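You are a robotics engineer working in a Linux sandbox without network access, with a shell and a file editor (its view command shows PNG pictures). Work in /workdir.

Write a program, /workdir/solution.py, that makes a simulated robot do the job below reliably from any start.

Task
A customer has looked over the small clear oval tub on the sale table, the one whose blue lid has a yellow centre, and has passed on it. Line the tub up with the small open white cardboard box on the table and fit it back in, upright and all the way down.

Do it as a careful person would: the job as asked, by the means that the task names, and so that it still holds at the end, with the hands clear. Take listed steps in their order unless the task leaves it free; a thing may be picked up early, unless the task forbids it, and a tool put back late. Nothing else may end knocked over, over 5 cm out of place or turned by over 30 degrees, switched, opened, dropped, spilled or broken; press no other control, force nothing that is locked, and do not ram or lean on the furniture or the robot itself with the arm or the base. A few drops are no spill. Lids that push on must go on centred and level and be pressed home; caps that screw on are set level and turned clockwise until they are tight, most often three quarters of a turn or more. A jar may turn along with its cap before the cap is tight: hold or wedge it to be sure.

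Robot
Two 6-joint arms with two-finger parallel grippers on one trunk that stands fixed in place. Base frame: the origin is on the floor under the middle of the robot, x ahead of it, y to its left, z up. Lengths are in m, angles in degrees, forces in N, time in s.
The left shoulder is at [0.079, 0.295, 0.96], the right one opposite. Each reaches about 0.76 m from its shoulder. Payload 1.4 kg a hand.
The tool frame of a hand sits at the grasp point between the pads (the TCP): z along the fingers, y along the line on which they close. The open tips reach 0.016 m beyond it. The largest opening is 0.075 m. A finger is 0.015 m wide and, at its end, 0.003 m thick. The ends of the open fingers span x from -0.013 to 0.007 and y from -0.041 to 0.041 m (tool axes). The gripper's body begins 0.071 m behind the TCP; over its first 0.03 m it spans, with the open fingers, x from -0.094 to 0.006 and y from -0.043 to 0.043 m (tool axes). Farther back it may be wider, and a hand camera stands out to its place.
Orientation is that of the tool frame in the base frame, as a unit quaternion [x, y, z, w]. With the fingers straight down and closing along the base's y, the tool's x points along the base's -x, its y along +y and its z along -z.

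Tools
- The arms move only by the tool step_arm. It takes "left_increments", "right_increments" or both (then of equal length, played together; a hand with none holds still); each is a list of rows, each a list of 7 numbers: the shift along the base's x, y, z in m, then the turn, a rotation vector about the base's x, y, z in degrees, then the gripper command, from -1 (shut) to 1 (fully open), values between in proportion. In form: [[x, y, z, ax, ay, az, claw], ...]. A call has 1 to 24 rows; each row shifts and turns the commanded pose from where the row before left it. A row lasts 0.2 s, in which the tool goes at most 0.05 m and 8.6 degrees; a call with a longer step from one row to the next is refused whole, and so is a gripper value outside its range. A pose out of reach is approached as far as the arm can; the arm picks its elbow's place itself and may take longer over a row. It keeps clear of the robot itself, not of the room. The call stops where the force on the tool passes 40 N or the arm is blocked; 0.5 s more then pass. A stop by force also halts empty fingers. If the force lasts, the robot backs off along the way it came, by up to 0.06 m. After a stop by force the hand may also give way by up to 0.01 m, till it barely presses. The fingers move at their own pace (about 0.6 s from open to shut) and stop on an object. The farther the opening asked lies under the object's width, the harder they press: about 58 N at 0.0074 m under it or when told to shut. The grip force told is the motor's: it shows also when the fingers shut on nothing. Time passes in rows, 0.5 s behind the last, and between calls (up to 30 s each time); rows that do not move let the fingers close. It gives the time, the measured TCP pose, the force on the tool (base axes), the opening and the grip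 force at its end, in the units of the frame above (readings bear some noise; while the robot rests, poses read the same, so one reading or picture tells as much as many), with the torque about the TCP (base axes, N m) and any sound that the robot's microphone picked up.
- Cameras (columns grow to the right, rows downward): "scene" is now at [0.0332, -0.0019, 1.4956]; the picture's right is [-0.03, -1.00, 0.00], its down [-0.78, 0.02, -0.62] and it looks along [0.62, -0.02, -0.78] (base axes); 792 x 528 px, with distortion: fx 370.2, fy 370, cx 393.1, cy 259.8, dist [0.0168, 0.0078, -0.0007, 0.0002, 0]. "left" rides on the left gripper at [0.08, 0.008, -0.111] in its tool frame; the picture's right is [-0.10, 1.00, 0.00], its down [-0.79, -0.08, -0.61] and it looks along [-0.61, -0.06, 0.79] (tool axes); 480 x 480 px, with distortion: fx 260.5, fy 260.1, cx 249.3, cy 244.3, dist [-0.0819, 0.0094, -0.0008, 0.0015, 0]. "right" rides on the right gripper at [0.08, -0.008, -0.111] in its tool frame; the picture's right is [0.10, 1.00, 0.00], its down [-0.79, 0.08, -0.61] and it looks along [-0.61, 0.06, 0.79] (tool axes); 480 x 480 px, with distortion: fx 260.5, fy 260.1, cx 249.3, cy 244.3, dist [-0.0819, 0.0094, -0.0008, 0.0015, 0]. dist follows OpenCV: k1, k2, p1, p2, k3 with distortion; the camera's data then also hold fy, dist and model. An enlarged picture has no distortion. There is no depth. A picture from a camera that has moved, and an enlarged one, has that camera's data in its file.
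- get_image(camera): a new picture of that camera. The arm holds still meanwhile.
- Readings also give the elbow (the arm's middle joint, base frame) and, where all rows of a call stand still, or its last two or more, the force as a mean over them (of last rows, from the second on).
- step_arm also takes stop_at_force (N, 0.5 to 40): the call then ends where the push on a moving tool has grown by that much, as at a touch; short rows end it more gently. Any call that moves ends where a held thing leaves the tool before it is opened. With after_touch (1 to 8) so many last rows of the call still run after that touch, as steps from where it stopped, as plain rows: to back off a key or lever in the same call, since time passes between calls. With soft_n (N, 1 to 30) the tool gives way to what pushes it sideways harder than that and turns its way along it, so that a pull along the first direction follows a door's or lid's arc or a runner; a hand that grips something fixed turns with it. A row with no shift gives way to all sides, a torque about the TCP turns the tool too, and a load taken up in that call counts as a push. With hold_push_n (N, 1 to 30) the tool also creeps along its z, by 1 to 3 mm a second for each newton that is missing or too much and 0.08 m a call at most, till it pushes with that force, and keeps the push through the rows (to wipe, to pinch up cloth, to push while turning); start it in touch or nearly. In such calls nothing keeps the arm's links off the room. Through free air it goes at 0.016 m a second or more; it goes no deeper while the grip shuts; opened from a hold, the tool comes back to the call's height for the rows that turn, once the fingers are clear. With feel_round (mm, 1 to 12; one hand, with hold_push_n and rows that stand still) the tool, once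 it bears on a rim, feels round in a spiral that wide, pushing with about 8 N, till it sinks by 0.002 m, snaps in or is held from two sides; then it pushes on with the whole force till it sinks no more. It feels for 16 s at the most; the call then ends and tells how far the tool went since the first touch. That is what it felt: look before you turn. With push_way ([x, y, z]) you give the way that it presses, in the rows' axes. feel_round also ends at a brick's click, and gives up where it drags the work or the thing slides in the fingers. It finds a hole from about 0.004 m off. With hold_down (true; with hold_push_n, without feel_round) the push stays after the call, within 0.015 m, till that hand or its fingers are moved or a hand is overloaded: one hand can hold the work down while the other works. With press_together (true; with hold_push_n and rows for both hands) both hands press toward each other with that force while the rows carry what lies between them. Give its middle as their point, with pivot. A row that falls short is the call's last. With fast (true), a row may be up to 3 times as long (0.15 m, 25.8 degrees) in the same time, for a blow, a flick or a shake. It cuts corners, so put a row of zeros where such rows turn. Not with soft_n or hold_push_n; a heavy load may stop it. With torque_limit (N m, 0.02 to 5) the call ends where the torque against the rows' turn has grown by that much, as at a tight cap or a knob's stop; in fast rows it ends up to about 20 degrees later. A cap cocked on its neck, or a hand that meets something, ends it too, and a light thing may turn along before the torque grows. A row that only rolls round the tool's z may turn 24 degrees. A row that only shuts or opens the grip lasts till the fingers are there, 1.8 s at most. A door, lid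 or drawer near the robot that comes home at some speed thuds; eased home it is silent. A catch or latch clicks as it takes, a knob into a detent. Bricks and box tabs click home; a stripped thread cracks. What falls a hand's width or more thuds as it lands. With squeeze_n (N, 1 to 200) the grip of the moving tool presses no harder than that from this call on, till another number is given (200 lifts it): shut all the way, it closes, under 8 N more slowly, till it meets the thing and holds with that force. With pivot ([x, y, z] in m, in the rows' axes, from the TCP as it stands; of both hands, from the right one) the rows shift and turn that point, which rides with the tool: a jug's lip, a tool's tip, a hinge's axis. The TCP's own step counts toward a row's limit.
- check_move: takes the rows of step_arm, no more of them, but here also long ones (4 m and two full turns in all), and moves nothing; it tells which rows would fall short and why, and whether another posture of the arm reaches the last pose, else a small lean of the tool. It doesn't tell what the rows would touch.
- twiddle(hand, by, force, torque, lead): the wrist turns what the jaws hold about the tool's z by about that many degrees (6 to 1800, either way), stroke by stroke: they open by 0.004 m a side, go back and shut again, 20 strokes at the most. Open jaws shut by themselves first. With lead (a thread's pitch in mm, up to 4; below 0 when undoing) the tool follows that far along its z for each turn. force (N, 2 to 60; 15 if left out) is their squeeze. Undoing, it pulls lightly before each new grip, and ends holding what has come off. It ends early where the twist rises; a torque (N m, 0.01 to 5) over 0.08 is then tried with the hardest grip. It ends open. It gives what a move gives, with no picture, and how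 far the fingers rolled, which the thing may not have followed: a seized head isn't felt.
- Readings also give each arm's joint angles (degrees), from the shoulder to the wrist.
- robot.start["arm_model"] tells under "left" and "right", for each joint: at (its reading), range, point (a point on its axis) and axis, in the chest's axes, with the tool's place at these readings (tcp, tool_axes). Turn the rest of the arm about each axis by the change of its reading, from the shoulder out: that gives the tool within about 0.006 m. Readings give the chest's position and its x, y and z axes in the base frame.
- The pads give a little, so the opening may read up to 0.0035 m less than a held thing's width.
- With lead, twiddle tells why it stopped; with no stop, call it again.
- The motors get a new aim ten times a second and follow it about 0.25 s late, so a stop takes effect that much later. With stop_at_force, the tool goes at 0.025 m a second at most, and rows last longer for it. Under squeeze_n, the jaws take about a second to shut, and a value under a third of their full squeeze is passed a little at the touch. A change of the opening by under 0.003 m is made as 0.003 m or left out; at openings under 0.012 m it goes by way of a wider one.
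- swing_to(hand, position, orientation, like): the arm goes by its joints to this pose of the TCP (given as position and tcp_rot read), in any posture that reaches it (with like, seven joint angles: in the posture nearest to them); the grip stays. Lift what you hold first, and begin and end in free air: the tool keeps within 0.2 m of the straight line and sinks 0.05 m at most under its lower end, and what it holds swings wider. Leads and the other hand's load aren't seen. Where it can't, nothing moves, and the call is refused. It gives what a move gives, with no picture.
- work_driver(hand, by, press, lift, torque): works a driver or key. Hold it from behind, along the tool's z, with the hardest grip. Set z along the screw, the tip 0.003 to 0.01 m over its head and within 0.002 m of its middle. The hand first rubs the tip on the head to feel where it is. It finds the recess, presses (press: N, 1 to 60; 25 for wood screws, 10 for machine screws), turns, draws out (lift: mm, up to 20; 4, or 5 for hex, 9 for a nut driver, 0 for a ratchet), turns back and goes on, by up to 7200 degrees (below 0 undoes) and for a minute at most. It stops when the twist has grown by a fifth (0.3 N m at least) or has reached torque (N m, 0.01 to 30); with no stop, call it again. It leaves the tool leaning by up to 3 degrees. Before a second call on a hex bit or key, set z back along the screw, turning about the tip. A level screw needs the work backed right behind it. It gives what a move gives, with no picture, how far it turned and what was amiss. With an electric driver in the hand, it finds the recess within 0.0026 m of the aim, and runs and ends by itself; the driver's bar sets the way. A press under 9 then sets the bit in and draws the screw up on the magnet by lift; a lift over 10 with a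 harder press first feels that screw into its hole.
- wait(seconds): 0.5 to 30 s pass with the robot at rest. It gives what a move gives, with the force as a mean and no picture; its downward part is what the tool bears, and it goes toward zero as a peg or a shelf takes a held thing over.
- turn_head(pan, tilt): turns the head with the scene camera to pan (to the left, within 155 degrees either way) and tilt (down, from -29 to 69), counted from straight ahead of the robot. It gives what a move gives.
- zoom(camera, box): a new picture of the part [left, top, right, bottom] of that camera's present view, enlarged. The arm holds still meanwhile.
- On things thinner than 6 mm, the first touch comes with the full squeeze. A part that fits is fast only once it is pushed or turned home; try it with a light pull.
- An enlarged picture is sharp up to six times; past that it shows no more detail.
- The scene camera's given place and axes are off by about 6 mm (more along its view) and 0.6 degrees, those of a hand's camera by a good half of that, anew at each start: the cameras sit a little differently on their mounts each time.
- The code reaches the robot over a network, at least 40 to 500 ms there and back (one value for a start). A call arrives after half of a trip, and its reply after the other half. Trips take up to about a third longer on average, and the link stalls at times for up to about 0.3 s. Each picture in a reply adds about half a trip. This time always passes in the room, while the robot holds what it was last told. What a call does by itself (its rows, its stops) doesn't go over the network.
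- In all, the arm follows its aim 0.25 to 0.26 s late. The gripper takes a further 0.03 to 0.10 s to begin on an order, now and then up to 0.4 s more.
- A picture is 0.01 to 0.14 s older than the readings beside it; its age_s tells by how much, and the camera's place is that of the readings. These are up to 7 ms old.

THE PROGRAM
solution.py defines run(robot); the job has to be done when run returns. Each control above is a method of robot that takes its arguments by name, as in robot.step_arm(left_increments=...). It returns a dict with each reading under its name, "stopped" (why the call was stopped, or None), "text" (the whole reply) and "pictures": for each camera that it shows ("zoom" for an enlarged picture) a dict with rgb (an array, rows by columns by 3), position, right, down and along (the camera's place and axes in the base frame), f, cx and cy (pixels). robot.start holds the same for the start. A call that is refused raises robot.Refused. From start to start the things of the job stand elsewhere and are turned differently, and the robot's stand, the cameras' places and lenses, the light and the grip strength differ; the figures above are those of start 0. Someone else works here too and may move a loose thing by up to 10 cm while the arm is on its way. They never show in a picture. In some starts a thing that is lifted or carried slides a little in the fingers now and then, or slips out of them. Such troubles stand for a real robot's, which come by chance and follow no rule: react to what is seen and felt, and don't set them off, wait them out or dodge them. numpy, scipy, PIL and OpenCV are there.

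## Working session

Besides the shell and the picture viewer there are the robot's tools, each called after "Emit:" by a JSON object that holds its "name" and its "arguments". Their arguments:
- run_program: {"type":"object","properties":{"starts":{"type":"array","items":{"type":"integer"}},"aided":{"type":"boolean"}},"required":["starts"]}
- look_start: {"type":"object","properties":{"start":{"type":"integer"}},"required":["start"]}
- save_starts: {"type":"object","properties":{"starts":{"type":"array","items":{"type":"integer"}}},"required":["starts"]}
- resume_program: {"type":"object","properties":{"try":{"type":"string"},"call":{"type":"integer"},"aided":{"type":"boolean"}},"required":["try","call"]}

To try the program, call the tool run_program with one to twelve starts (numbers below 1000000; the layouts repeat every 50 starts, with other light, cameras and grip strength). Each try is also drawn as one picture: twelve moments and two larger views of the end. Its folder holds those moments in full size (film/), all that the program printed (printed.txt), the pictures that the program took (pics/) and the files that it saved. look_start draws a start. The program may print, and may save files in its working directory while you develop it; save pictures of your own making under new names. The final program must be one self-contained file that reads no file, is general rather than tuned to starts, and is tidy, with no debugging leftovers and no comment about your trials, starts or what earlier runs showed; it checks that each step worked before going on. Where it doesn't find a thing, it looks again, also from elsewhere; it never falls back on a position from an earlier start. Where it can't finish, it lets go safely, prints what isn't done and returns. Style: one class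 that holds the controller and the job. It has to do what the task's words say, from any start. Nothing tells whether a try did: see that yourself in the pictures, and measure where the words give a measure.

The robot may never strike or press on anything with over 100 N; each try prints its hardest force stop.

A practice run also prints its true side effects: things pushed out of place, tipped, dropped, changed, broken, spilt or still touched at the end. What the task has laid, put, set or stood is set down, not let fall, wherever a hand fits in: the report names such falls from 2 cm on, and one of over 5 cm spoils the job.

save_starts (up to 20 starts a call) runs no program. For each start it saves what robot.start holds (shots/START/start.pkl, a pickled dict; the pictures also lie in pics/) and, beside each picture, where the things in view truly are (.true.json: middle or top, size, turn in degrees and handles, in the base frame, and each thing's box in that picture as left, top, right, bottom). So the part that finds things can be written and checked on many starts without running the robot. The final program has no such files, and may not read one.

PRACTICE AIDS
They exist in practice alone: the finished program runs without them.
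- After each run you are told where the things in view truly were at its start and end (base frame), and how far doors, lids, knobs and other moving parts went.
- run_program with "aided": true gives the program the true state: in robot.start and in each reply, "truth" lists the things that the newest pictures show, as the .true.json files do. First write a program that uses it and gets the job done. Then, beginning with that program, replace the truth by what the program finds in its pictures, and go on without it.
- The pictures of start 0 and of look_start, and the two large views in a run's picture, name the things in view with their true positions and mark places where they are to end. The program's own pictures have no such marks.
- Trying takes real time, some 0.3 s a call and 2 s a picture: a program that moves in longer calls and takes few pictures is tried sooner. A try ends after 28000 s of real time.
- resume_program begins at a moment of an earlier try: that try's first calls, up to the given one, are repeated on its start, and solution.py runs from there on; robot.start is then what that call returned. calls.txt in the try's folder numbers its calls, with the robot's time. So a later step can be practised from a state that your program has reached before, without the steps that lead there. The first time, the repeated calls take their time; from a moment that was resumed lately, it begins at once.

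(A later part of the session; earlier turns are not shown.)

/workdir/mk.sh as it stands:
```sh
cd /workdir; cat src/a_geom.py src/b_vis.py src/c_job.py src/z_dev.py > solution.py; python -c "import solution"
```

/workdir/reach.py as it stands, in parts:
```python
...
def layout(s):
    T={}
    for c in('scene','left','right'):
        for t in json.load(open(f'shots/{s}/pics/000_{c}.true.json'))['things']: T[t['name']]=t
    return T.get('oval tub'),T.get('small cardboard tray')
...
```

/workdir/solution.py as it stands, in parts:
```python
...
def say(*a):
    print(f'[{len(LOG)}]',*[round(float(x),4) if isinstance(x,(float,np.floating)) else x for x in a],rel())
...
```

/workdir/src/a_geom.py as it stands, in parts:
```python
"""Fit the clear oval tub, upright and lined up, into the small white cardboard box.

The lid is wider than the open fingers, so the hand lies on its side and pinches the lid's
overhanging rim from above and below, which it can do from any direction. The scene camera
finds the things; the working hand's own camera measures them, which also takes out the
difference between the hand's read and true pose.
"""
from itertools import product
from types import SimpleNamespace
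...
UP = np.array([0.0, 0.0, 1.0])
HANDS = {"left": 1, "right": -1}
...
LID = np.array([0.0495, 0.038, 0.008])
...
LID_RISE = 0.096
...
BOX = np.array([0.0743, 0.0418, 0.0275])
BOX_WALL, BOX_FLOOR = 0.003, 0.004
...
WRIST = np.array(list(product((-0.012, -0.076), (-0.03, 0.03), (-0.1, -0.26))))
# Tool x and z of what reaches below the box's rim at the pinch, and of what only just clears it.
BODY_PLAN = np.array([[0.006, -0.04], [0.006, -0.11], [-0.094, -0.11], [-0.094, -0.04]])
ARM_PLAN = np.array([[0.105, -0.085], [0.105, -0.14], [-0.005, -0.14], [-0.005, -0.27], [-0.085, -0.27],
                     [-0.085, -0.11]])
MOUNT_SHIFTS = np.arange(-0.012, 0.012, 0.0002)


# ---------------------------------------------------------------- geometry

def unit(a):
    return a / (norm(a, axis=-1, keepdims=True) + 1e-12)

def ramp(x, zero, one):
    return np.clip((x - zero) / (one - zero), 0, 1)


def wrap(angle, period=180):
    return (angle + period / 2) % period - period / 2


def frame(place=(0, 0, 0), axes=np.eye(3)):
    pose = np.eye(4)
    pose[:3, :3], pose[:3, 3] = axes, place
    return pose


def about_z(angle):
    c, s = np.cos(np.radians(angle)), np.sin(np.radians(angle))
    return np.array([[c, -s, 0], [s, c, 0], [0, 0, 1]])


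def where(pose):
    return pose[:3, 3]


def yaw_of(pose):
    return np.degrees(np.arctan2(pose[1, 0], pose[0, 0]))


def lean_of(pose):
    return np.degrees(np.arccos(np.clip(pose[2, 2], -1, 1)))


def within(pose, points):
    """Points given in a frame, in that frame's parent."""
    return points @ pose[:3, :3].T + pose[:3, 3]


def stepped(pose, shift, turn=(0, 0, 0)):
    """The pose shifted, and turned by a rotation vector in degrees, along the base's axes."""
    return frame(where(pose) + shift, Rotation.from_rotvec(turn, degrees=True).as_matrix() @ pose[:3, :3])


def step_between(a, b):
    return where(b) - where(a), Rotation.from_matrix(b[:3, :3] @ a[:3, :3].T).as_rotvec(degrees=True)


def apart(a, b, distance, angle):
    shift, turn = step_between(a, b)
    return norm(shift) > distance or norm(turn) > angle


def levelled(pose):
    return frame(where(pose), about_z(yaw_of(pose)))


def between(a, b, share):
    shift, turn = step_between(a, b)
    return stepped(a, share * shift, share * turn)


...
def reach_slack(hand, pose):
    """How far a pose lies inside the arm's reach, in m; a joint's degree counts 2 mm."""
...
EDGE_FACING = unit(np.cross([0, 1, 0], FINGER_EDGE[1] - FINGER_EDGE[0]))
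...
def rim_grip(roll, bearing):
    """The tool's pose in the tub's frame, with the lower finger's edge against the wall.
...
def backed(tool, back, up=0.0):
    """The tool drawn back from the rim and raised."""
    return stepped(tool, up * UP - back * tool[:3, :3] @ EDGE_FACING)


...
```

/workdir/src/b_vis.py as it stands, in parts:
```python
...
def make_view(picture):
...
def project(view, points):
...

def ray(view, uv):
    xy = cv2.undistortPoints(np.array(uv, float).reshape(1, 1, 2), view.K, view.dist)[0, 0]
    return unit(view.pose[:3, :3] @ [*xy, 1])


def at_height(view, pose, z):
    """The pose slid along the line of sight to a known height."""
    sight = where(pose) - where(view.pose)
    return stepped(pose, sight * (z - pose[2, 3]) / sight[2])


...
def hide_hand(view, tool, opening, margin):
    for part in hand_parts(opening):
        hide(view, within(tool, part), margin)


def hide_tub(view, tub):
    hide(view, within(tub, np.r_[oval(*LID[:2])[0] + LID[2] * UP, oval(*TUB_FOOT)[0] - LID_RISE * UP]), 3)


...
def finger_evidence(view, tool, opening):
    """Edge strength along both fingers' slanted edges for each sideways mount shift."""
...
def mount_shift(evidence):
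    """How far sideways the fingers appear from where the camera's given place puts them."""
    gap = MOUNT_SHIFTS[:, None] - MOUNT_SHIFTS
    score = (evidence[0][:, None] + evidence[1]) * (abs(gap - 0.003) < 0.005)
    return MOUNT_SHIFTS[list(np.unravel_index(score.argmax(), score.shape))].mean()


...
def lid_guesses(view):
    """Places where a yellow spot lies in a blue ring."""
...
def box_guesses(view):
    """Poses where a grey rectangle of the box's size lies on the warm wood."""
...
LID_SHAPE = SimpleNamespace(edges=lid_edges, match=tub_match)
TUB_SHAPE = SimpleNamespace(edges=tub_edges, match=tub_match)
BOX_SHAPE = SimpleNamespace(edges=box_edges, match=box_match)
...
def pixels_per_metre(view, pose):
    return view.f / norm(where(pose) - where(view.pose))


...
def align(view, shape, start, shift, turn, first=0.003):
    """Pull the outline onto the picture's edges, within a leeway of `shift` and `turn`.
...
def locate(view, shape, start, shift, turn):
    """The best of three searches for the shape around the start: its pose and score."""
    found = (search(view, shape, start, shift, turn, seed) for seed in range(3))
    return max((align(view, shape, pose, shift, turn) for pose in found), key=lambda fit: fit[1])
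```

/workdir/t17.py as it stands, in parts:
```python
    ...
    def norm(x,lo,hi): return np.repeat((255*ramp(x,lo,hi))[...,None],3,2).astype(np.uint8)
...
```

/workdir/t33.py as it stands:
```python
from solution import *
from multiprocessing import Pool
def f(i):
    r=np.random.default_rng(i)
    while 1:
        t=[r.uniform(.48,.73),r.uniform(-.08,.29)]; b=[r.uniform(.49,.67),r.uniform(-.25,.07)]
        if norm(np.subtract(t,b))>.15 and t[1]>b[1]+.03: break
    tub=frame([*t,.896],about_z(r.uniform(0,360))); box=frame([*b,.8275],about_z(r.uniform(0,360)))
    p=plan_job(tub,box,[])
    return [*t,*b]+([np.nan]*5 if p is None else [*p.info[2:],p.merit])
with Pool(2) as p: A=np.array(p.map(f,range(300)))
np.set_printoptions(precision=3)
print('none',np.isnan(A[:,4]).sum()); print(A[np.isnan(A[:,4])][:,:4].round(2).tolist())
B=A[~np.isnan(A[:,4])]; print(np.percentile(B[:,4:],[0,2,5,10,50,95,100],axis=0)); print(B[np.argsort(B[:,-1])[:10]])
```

View /workdir/v/a.png

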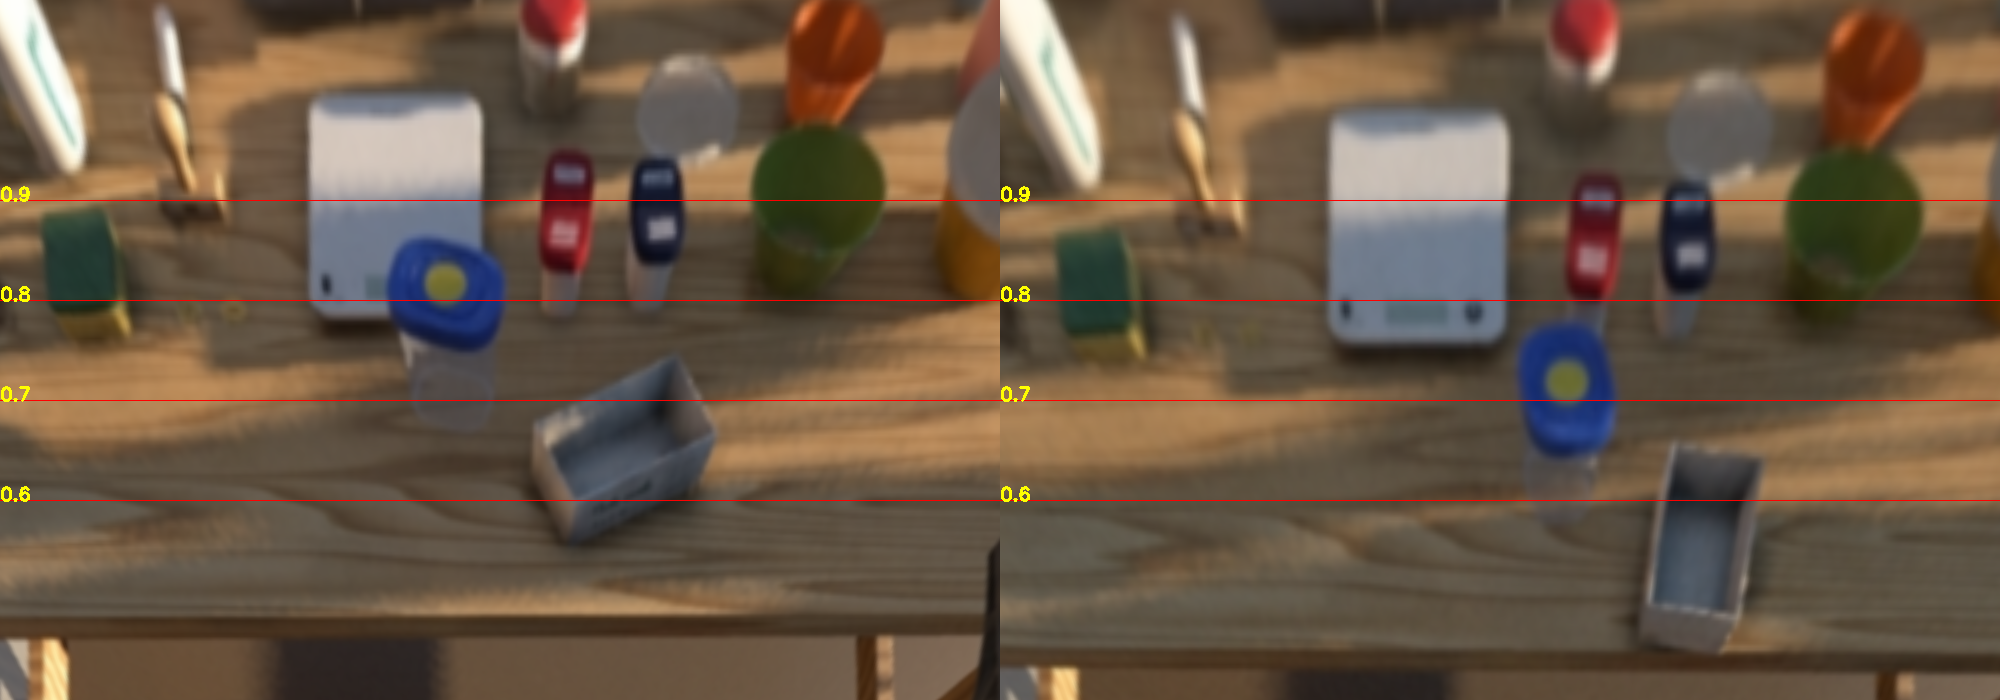

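```bash
cd /workdir && cp src/c_job.py old/c_job_018.py && python - <<'EOF'
s=open('src/a_geom.py').read()
def rep(a,b):
    global s
    assert s.count(a)==1,(s.count(a),a); s=s.replace(a,b)
a=s.index('"""Fit the clear'); b=s.index('from itertools')
s='''"""Fit the clear oval tub, upright and lined up, into the small white cardboard box.

The lid is wider than the open fingers, so the hand lies on its side and pinches the lid's
overhanging rim from above and below, which it can do from any direction. Outline models are
fitted to the pictures: the scene camera finds the things and watches the lid while it is
carried; the hand's camera guides the fingers to the rim and checks the box from close by.
"""
'''+s[b:]
rep('''# Tool x and z of what reaches below the box's rim at the pinch, and of what only just clears it.
BODY_PLAN = np.array([[0.006, -0.04], [0.006, -0.11], [-0.094, -0.11], [-0.094, -0.04]])
ARM_PLAN = np.array([[0.105, -0.085], [0.105, -0.14], [-0.005, -0.14], [-0.005, -0.27], [-0.085, -0.27],
                     [-0.085, -0.11]])
MOUNT_SHIFTS = np.arange(-0.012, 0.012, 0.0002)
''','''MOUNT_SHIFTS = np.arange(-0.012, 0.012, 0.0002)

# Outlines (x, z) of the lying hand: its body reaches below the box's rim, camera and wrist just clear it.
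BODY_OUTLINE = np.array([[0.006, -0.04], [0.006, -0.11], [-0.094, -0.11], [-0.094, -0.04]])
REAR_OUTLINE = np.array([[0.105, -0.085], [0.105, -0.14], [-0.005, -0.14], [-0.005, -0.27],
                         [-0.085, -0.27], [-0.085, -0.11]])
''')
open('src/a_geom.py','w').write(s)
s=open('src/b_vis.py').read()
a=s.index('def ray('); b=s.index('def at_height'); s=s[:a]+s[b:]
open('src/b_vis.py','w').write(s)
EOF
cat > src/c_job.py <<'EOF'
# ---------------------------------------------------------------- planning

HOVER, ENTRY = 0.08, 0.064      # the tub's rise while carried, and just before it goes in
STAND_OFF = 0.025               # the fingers' distance from the rim while they go up or down
GAPE, RELEASE = 0.038, 0.034    # the fingers' opening before and after the pinch
PINCH_N = 30
HALF_TURN = frame(axes=about_z(180))
FINGERS_DOWN = frame(axes=np.diag([-1.0, 1, -1]))
PARK = {"left": stepped(FINGERS_DOWN, [0.25, 0.45, 1.02]), "right": stepped(FINGERS_DOWN, [0.27, -0.38, 1.02])}
LOOKOUT = {hand: stepped(FINGERS_DOWN, [0.38, 0.15 * side, 1.12], [0, -33, 0]) for hand, side in HANDS.items()}


def raised(pose, height):
    return stepped(pose, height * UP)


def turned_like(pose, other):
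    """Of the two ways round that look the same, the one nearer to the other pose's."""
    return pose if pose[:3, 0] @ other[:3, 0] > 0 else pose @ HALF_TURN


def look_pose(tool):
    """Where the hand's camera sees the lid from above, clear of the fingers."""
    return stepped(backed(tool, 0.02, 0.12), -0.03 * tool[:3, 2])


def seat_in(box):
    """The tub's pose when it stands lined up on the box's floor."""
    return raised(box, BOX_FLOOR + LID_RISE - BOX[2])


def is_inside(tub, box):
    return (abs(where(inv(seat_in(box)) @ tub)) < [0.036, 0.014, 0.015]).all()


def is_seated(tub, box):
    return is_inside(tub, box) and abs(wrap(yaw_of(tub) - yaw_of(box))) < 7 and lean_of(tub) < 6


def footprint(tool, outline):
    """Points along an outline of the hand, all the way from the stand-off to the rim."""
    corners = np.insert(outline, 1, 0, axis=1)
    points = np.linspace(corners, np.roll(corners, 1, 0), 12).reshape(-1, 3)
    return np.concatenate([within(backed(tool, back), points) for back in (-0.01, STAND_OFF)])


def box_gap(points, box):
    """How far these points stay from the box, seen from above."""
    return (abs(within(inv(box), points)[:, :2]) - BOX[:2]).max(1).min()


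def carry_slack(hand, pick, put):
    """The least reach to spare on the way from one grip pose to the other."""
    way = [raised(between(pick, put, share), HOVER) for share in np.linspace(0, 1, 6)]
    return min(reach_slack(hand, pose) for pose in (*way, put, backed(put, STAND_OFF)))


def rate_move(hand, grip, tub, goal, box):
    """The room that a move leaves the arm and the hand; None if it leaves too little."""
    pick, put = tub @ grip, goal @ grip
    slack = min(reach_slack(hand, pose) for pose in (pick, backed(pick, STAND_OFF), look_pose(pick)))
    if slack < 0.005 or (slack := min(slack, carry_slack(hand, pick, put))) < 0.005:
        return None
    gaps, beyond = [], 0
    for outline, leave in ((BODY_OUTLINE, 0.02), (REAR_OUTLINE, 0.04)):
        prints = [footprint(pick, outline), footprint(put, outline)]
        gaps.append(box_gap(prints[0] if is_inside(goal, box) else np.concatenate(prints), box))
        # The other goods stand behind the tub and the box.
        beyond = max(beyond, np.concatenate(prints)[:, 0].max() - max(tub[0, 3], goal[0, 3]) - leave)
    if gaps[0] < 0.01 and not is_inside(tub, box):
        return None
    return (min(slack, 0.03) + 0.1 * slack - max(0.03 - gaps[0], 0)
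            - 0.015 * ramp(gaps[1], 0.02, 0) - 0.25 * beyond)


def plan_move(tub, box, goals, tried):
    """The hand, grip and goal with the most room; grips like those already tried come last."""
    plans = []
    for roll, bearing in product((1, -1), range(0, 360, 10)):
        grip = rim_grip(roll, bearing)
        squareness = np.cos(np.radians(4 * bearing))
        repeats = sum(not apart(plan.pick, tub @ grip, np.inf, 45) for plan in tried)
        for hand, goal in product(HANDS, goals):
            room = rate_move(hand, grip, tub, goal, box)
            if room is not None:
                plans.append(SimpleNamespace(hand=hand, grip=grip, pick=tub @ grip, goal=goal,
                                             merit=room + 0.003 * squareness - 0.01 * repeats))
    return max(plans, key=lambda plan: plan.merit, default=None)


def plan_job(tub, box, tried):
    """A move into the box, or else one to a spot nearby from which there is such a move."""
    seats = [seat_in(box), seat_in(box) @ HALF_TURN]
    plan = plan_move(tub, box, seats, tried)
    for dx, dy, turn in product((0, 0.05, -0.05), (0, 0.06, -0.06), (45, -45, 0)):
        spot = stepped(levelled(tub), [dx, dy, 0], turn * UP)
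        if plan is None and 0.5 < spot[0, 3] < 0.67 and norm((where(spot) - where(box))[:2]) > 0.16:
            plan = plan_move(spot, box, seats, []) and plan_move(tub, box, [spot], tried)
    return plan


# ---------------------------------------------------------------- the job

class TubIntoBox:
    """Controller and job. All poses count in the frame in which the scene camera sees them.

    A step that does not work out raises RuntimeError; the hand then lets go safely, and the
    job begins again with a fresh look at the table.
    """

    def __init__(self, robot):
        self.robot = robot
        self.now = dict(robot.start)
        self.arms = {}
        for self.hand in HANDS:
            view = make_view(robot.start["pictures"][self.hand])
            self.arms[self.hand] = SimpleNamespace(
                claw=1.0, aim=where(self.read), mount=inv(self.read) @ view.pose,
                evidence=finger_evidence(view, self.read, self.opening))
        self.offset, self.twist = np.zeros(3), np.eye(4)
        self.scene = self.box = self.grip = self.taken_from = None
        self.plans, self.doubted = [], []
        self.holding = False

    # ------------------------------------------------------------ the working hand

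    @property
    def arm(self):
        return self.arms[self.hand]

    @property
    def opening(self):
        return self.now[self.hand + "_grip_width"]

    @property
    def read(self):
        axes = Rotation.from_quat(self.now[self.hand + "_tcp_rot"]).as_matrix()
        return frame(self.now[self.hand + "_position"], axes)

    @property
    def tool(self):
        """The read pose, corrected by what the cameras have shown."""
        return stepped(self.read @ self.twist, self.offset)

    @property
    def carried(self):
        return self.tool @ inv(self.grip)

    def correct(self, believed, true):
        """Move the belief about the tool along with a thing from `believed` to `true`."""
        tool = true @ inv(believed) @ self.tool
        self.offset = where(tool) - where(self.read)
        self.twist = frame(axes=self.read[:3, :3].T @ tool[:3, :3])

    def take_reply(self, reply):
        self.now.update(reply)
        if reply["stopped"]:
            self.arm.aim = where(self.read)
        if self.holding and self.opening < 0.008:
            self.holding = False
            raise RuntimeError("the tub slipped out of the fingers")
        if reply["stopped"]:
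            raise RuntimeError(f"the arm stopped: {reply['stopped']}")

    def play(self, shift, turn=(0, 0, 0), pace=0.01, **options):
        """Send a shift and a turn as even rows of at most `pace` metres."""
        count = int(np.ceil(max(norm(shift) / pace, norm(turn) / (250 * pace), 1)))
        row = [*(np.r_[shift, turn] / count).tolist(), self.arm.claw]
        for done in range(0, count, 24):
            rows = {self.hand + "_increments": [row] * min(24, count - done)}
            self.take_reply(self.robot.step_arm(**rows, **options))

    def step(self, shift, turn, pace):
        """Shift and turn the hand. The soft arm shows a touch by staying far behind its aim."""
        self.arm.aim = self.arm.aim + shift
        self.play(shift, turn, pace)
        lag = self.arm.aim - where(self.read)
        if lag[2] < -0.022 or norm(lag[:2]) > 0.022:
            say('lag', lag * 1e3)
            self.play(0.02 * UP - lag)
            self.arm.aim = where(self.read)
            raise RuntimeError("the hand bears on something")

    def move(self, goal, pace=0.03):
        self.step(*step_between(self.tool, goal), pace)

    def creep(self, goal, stride=0.012):
        """Go in a straight line, taking out the arm's sag at every stride."""
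        start = self.tool
        count = int(np.ceil(norm(where(goal) - where(start)) / stride))
        for i in range(count):
            self.move(between(start, goal, (i + 1) / count), np.clip(stride / 4, 0.005, 0.03))

    def settle(self, goal, near=0.0015):
        """Trim the pose by the readings, asking for more where friction holds the arm."""
        gain = 1
        for _ in range(10):
            before = self.tool
            if not apart(before, goal, near, 700 * near):
                return
            shift, turn = step_between(before, goal)
            self.step(shift * max(1, min(gain, 0.005 / (norm(shift) + 1e-9))), turn, 0.005)
            gain = 2 * gain if (where(self.tool) - where(before)) @ shift < 0.3 * shift @ shift else 1
        if apart(self.tool, goal, 0.008, 5):
            raise RuntimeError("the hand does not get where it should")

    def swing(self, goal, halvings=2):
        """Go a long way by the joints; the corrections hold only near where they were made."""
        self.offset, self.twist = np.zeros(3), np.eye(4)
        turned = Rotation.from_matrix(goal[:3, :3]).as_quat().tolist()
        try:
            reply = self.robot.swing_to(hand=self.hand, position=where(goal).tolist(), orientation=turned)
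        except self.robot.Refused:
            say('refused')
            if not halvings:
                raise
            self.swing(between(self.read, goal, 0.5), halvings - 1)
            self.swing(goal, halvings - 1)
        else:
            self.arm.aim = where(goal)
            self.take_reply(reply)

    def set_fingers(self, opening):
        self.arm.claw = opening / 0.0375 - 1
        self.play(np.zeros(3), squeeze_n=PINCH_N)

    # ------------------------------------------------------------ the scene camera

    def picture(self, camera):
        return make_view(self.robot.get_image(camera=camera)["pictures"][camera])

    def close_up(self, pose, radius):
        size = self.scene.size
        half = radius * pixels_per_metre(self.scene, pose) / size[1] * size
        middle = np.clip(project(self.scene, where(pose)), half, size - half)
        part = np.r_[middle - half, middle + half].round().astype(int).tolist()
        return make_view(self.robot.zoom(camera="scene", box=part)["pictures"]["zoom"])

    def find_tub(self, overview):
        for guess in lid_guesses(overview):
            view = self.close_up(guess, 0.09)
            fits = [align(view, LID_SHAPE, guess @ frame(axes=about_z(yaw)), 0.02, [4, 4, 20], 0.005)
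                    for yaw in range(0, 180, 30)]
            tub, score = align(view, LID_SHAPE, max(fits, key=lambda fit: fit[1])[0], 0.02, 4)
            say('scene tub', score, where(tub) * 1e3, yaw_of(tub), lean_of(tub))
            if score > 0.7:
                return levelled(tub) if lean_of(tub) < 3 else tub
        return None

    def find_box(self, overview, tub):
        """Look where the box was last seen, where the picture suggests one, and under the tub."""
        guesses = ([] if self.box is None else [self.box]) + box_guesses(overview)
        if tub is not None:
            guesses.append(levelled(tub) @ inv(seat_in(frame())))
        for guess in guesses:
            view = self.close_up(guess, 0.13)
            if tub is not None:
                hide_tub(view, tub)
            box = locate(view, BOX_SHAPE, guess, [0.02, 0.02, 0.003], [0.4, 0.4, 10])[0]
            box, score = align(view, BOX_SHAPE, levelled(box), 0.02, [0.5, 0.5, 3])
            say('scene box', score, where(box) * 1e3, yaw_of(box))
            if score > 0.6:
                return levelled(box)
        return None

    def overviews(self):
        """Pictures of the table: from the head, turned several ways, then from either hand."""
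        for pan, tilt in ((0, 50), (25, 55), (-25, 55), (0, 65), (0, 42)):
            self.now.update(self.robot.turn_head(pan=pan, tilt=tilt))
            self.scene = self.picture("scene")
            yield self.scene
        for self.hand in HANDS:
            self.swing(LOOKOUT[self.hand])
            view = self.hand_view()
            self.swing(PARK[self.hand])
            yield view

    def survey(self):
        """Find the tub and the box and measure both in close-ups; gives the tub's pose."""
        for overview in self.overviews():
            tub = self.find_tub(overview)
            box = self.find_box(overview, tub)
            if tub is not None and box is not None:
                # Distances are judged by size; two things on one table judge its height better.
                step = (tub[2, 3] - LID_RISE) - (box[2, 3] - BOX[2])
                self.box = at_height(self.scene, box, box[2, 3] + step / 2) if abs(step) < 0.012 else box
                return tub
        raise RuntimeError("the upright tub and the box are not both to be seen")

    def sight_lid(self, guess):
        """Measure the lid while the hand is at it, searching wider if it has shifted."""
        for radius, shift, turn in ((0.09, 0.012, 4), (0.12, 0.025, 12)):
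            view = self.close_up(guess, radius)
            lid = locate(view, LID_SHAPE, guess, shift, turn)[0]
            hide_hand(view, lid @ self.grip if self.holding else self.tool, self.opening, 16)
            lid, score = align(view, LID_SHAPE, lid, 0.02, 4)
            d = step_between(guess, lid); say('lid', score, d[0] * 1e3, d[1], self.opening)
            if score > 0.65:
                return lid
        raise RuntimeError("the lid is not where it should be")

    def follow_lid(self):
        self.correct(self.carried, self.sight_lid(self.carried))

    # ------------------------------------------------------------ the hand's camera

    def hand_view(self):
        view = self.picture(self.hand)
        if self.opening > 0.03:
            self.arm.evidence += finger_evidence(view, view.pose @ inv(self.arm.mount), self.opening)
        view.pose = self.tool @ frame([0, -mount_shift(self.arm.evidence), 0]) @ self.arm.mount
        hide_hand(view, self.tool, self.opening, 4)
        return view

    def aim_from_above(self, tub):
        seen, score = locate(self.hand_view(), LID_SHAPE, tub, 0.02, 4)
        d = step_between(tub, seen); say('look', score, d[0] * 1e3, d[1])
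        if score < 0.55 or apart(seen, tub, 0.065, 15):
            raise RuntimeError("the hand's camera does not show the tub where it was")
        self.correct(seen, tub)

    def aim_from_beside(self, tub, axes=1):
        """Correct the tool's place, along the given axes, by the rim in front of the fingers."""
        seen, score = align(self.hand_view(), TUB_SHAPE, tub, 0.005, [1, 1, 2], 0.004)
        d = step_between(tub, seen); say('track', score, d[0] * 1e3, d[1])
        if score < 0.45:
            raise RuntimeError("the tub is not in front of the fingers")
        self.offset = self.offset + axes * (where(tub) - where(seen))

    def box_below(self):
        """The box's pose, refined by the hand's view of it under the tub; None if in doubt.

        A doubt is dropped once the scene camera has found the box in the same place again.
        """
        view = self.hand_view()
        tub, tub_score = locate(view, TUB_SHAPE, self.carried, [0.005, 0.005, 0.0015], 1.5)
        hide_tub(view, tub)
        seen, score = locate(view, BOX_SHAPE, self.box, 0.008, 3)
        foot = -LID_RISE * UP
        off = within(inv(seen) @ tub, foot) - within(inv(self.box) @ self.carried, foot)
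        say('below', score, tub_score, off * 1e3, step_between(self.box, seen)[1])
        if score > 0.5 and norm(off) < 0.014:
            return self.box @ frame(-0.55 * ramp(min(score, tub_score), 0.45, 0.65) * off)
        if all(apart(self.box, turned_like(box, self.box), 0.004, 3) for box in self.doubted):
            return None
        return self.box

    # ------------------------------------------------------------ the steps

    def approach(self, tub):
        """Bring the open fingers level with the rim, a little short of it."""
        pick = tub @ self.grip
        self.set_fingers(GAPE)
        self.swing(raised(look_pose(pick), 0.05))
        for _ in range(2):
            self.move(look_pose(pick))
            self.aim_from_above(tub)
        self.move(backed(pick, STAND_OFF, 0.06))
        self.aim_from_beside(tub)
        self.creep(backed(pick, STAND_OFF), 0.02)
        self.settle(backed(pick, STAND_OFF), 0.002)
        self.aim_from_beside(tub)

    def pinch(self, tub):
        """Edge forward until the lower finger nudges the tub, then shut on the rim."""
        pick = tub @ self.grip
        still = at_height(self.scene, self.sight_lid(tub), tub[2, 3])
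        if apart(still, tub, 0.008, 6):
            raise RuntimeError("the tub has been moved")
        for gap in np.arange(0.009, -0.029, -0.003):
            self.creep(backed(pick, gap), 0.008)
            self.settle(backed(pick, gap), 0.0012)
            lid = at_height(self.scene, self.sight_lid(still), tub[2, 3])
            if apart(lid, still, 0.015, 12):
                raise RuntimeError("the tub has been moved")
            say('gap', gap, 'pushed', (where(lid) - where(still)) @ pick[:3, :3] @ EDGE_FACING * 1e3)
            if (where(lid) - where(still)) @ pick[:3, :3] @ EDGE_FACING > 0.0012:
                self.set_fingers(0)
                say('shut', self.opening)
                if abs(self.opening - 2 * LID[2]) < 0.004:
                    self.holding, self.taken_from = True, levelled(lid)
                    self.correct(self.carried, lid)
                    return
                self.set_fingers(GAPE)
                still = lid
            self.aim_from_beside(tub, UP)
        raise RuntimeError("the fingers do not catch the rim")

    def rise(self):
        """Lift the tub straight up until it would clear the box."""
        self.creep(raised(self.tool, self.taken_from[2, 3] + HOVER - self.carried[2, 3]), 0.03)
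        self.follow_lid()

    def carry_over(self, spot):
        self.creep(raised(spot, HOVER) @ self.grip, 0.07)
        self.follow_lid()
        self.line_up(spot)

    def line_up(self, spot):
        """Steer the tub until it hangs upright just above a spot."""
        goal = raised(spot, ENTRY)
        for _ in range(6):
            self.creep(raised(goal, max(self.carried[2, 3] - goal[2, 3], 0)) @ self.grip)
            self.settle(goal @ self.grip)
            self.follow_lid()
            if not apart(self.carried, goal, 0.003, 1.5):
                return
        if apart(self.carried, goal, 0.005, 3):
            raise RuntimeError("the tub does not line up")

    def lower(self, spot):
        """Let the tub down on a spot; tells whether it got there without catching."""
        for height in (0.044, 0.022, 0.008, -0.001):
            goal = raised(spot, height)
            self.creep(goal @ self.grip, 0.008)
            lid = self.sight_lid(self.carried)
            if height > 0 and apart(lid, goal, 0.009, 5):
                return False
            self.correct(self.carried, between(self.carried, lid, 0.6))
        self.holding = False
        return True

    def find_box_again(self):
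        """Take the tub back out of the line of sight, and see where the box is now."""
        self.rise()
        self.creep(raised(self.taken_from, HOVER) @ self.grip, 0.07)
        self.scene = self.picture("scene")
        box = self.find_box(self.scene, self.carried)
        if box is None:
            raise RuntimeError("the box does not show while the tub is held")
        self.box = turned_like(at_height(self.scene, box, self.box[2, 3]), self.box)
        if carry_slack(self.hand, self.taken_from @ self.grip, seat_in(self.box) @ self.grip) < 0.005:
            raise RuntimeError("the box is out of this hand's reach now")

    def put_in(self):
        for _ in range(3):
            self.carry_over(seat_in(self.box))
            box = self.box_below()
            if box is not None:
                self.line_up(seat_in(box))
                if self.lower(seat_in(box)):
                    return
            self.doubted.append(self.box)
            self.find_box_again()
        raise RuntimeError("the tub does not go down into the box")

    def stand_on(self, spot):
        self.carry_over(spot)
        if not self.lower(spot):
            raise RuntimeError("something is in the tub's way")

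    def stand_back(self):
        """Stand the tub where it was taken from: by sight, or else by the readings alone."""
        try:
            self.rise()
            self.stand_on(self.taken_from)
        except RuntimeError as trouble:
            print(f"While standing the tub back: {trouble}.")
        if self.holding:
            self.holding = False
            self.go_along([(raised(self.taken_from, HOVER) @ self.grip, 0.04),
                           (self.taken_from @ self.grip, 0.012)])

    def go_along(self, legs):
        """Creep through (pose, stride) pairs, giving up only the leg on which the hand is held up."""
        for pose, stride in legs:
            try:
                self.creep(pose, stride)
            except RuntimeError as trouble:
                print(f"On the way: {trouble}.")

    def withdraw(self):
        """Let go, and take the hand back from the rim, up and out of the way."""
        self.set_fingers(max(self.opening, RELEASE))
        tool = self.tool
        if apart(tool, PARK[self.hand], 0.05, 20):
            high = raised(look_pose(tool), 1.07 - look_pose(tool)[2, 3])
            self.go_along([(backed(tool, STAND_OFF), 0.012), (backed(tool, STAND_OFF, 0.06), 0.07), (high, 0.2)])
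            self.swing(PARK[self.hand])

    def transfer(self, tub):
        plan = plan_job(tub, self.box, self.plans)
        if plan is None:
            raise RuntimeError("no hand reaches both the tub and the box")
        say('plan', plan.hand, is_inside(plan.goal, self.box), plan.merit, yaw_of(plan.pick))
        self.plans.append(plan)
        self.hand, self.grip = plan.hand, plan.grip
        try:
            self.approach(tub)
            self.pinch(tub)
            self.rise()
            if is_inside(plan.goal, self.box):
                self.box = turned_like(self.box, plan.goal)
                self.put_in()
            else:
                self.stand_on(plan.goal)
        except (RuntimeError, self.robot.Refused) as trouble:
            print(f"Starting over: {trouble}.")
            if self.holding:
                self.stand_back()
        self.withdraw()

    def run(self):
        try:
            for self.hand in HANDS:
                self.move(PARK[self.hand])
            tub = self.survey()
            while not is_seated(tub, self.box):
                if len(self.plans) == 6:
                    raise RuntimeError("six tries are used up")
                self.transfer(tub)
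                tub = self.survey()
            say('end')
            print("Done: the tub stands lined up in the box.")
        except (RuntimeError, self.robot.Refused) as trouble:
            print(f"Not done, the tub is not seen to stand in the box: {trouble}.")


EOF
cat > mkfinal.sh <<'EOF'
cd /workdir; (cat src/a_geom.py src/b_vis.py src/c_job.py | grep -v "say(" ; printf 'def run(robot):\n    TubIntoBox(robot).run()\n') > solution.py; python -c "import solution"
EOF
sh mk.sh; cat > t38.py <<'EOF'
from solution import *
from reach import layout
import time
for s in range(30):
    t,b=layout(s)
    if not(t and b): continue
    tub=frame([*t['centre'][:2],.896],about_z(t['yaw'])); box=frame(b['centre'],about_z(b['yaw']+90)); t0=time.time()
    p=plan_job(tub,box,[]); dt=time.time()-t0
    f=lambda O:max(footprint(q@p.grip,O)[:,0].max() for q in (tub,p.goal))
    sl=min(carry_slack(p.hand,p.pick,p.goal@p.grip),reach_slack(p.hand,p.pick),reach_slack(p.hand,look_pose(p.pick)))
    q=plan_job(stepped(seat_in(box),[0,0,0],[0,0,12]),box,[])
    print(s,p.hand[0],[round(1e3*x) for x in (p.merit,sl,box_gap(footprint(p.pick,BODY_OUTLINE),box),f(BODY_OUTLINE),f(REAR_OUTLINE))],round(dt,2),q and round(1e3*box_gap(footprint(q.pick,BODY_OUTLINE),box)),end=' | ')
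EOF
python t38.py; sed -i 's/\[\*p.info\[2:\],p.merit\]/[p.merit]*5/' t33.py; python t33.py | head -2
```

```text
0 l [36, 36, 107, 641, 687] 0.1 21 | 1 r [17, 14, 37, 579, 516] 0.08 5 | 2 l [22, 26, 31, 635, 703] 0.07 21 | 3 r [26, 26, 62, 576, 557] 0.07 -8 | 4 l [33, 49, 174, 689, 651] 0.09 15 | 5 l [34, 40, 300, 640, 592] 0.08 21 | 6 l [19, 17, 147, 626, 581] 0.09 21 | 7 r [23, 22, 92, 514, 464] 0.06 9 | 8 r [31, 26, 77, 624, 576] 0.09 3 | 9 l [32, 27, 90, 676, 721] 0.09 21 | 10 r [22, 22, 61, 511, 505] 0.07 -4 | 11 l [31, 40, 53, 597, 674] 0.1 -2 | 12 r [34, 31, 106, 598, 596] 0.11 15 | 13 r [29, 28, 91, 597, 571] 0.08 15 | 14 l [34, 39, 159, 732, 686] 0.08 21 | 15 l [25, 22, 211, 637, 590] 0.08 21 | 16 l [30, 34, 285, 627, 580] 0.08 15 | 17 r [28, 31, 80, 614, 579] 0.08 21 | 19 l [30, 35, 367, 623, 582] 0.08 -7 | 20 r [34, 33, 120, 554, 550] 0.06 21 | 21 r [24, 20, 59, 629, 574] 0.07 21 | 22 l [36, 33, 95, 739, 694] 0.09 3 | 23 r [36, 37, 104, 590, 520] 0.08 9 | 24 r [32, 30, 149, 573, 580] 0.07 21 | 25 r [34, 33, 255, 635, 592] 0.07 13 | 26 l [35, 44, 34, 648, 679] 0.09 15 | 27 l [36, 40, 76, 588, 612] 0.1 -1 | 28 r [22, 21, 67, 589, 570] 0.07 21 | 29 r [34, 49, 62, 602, 585] 0.07 21 | none 0
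[]
```

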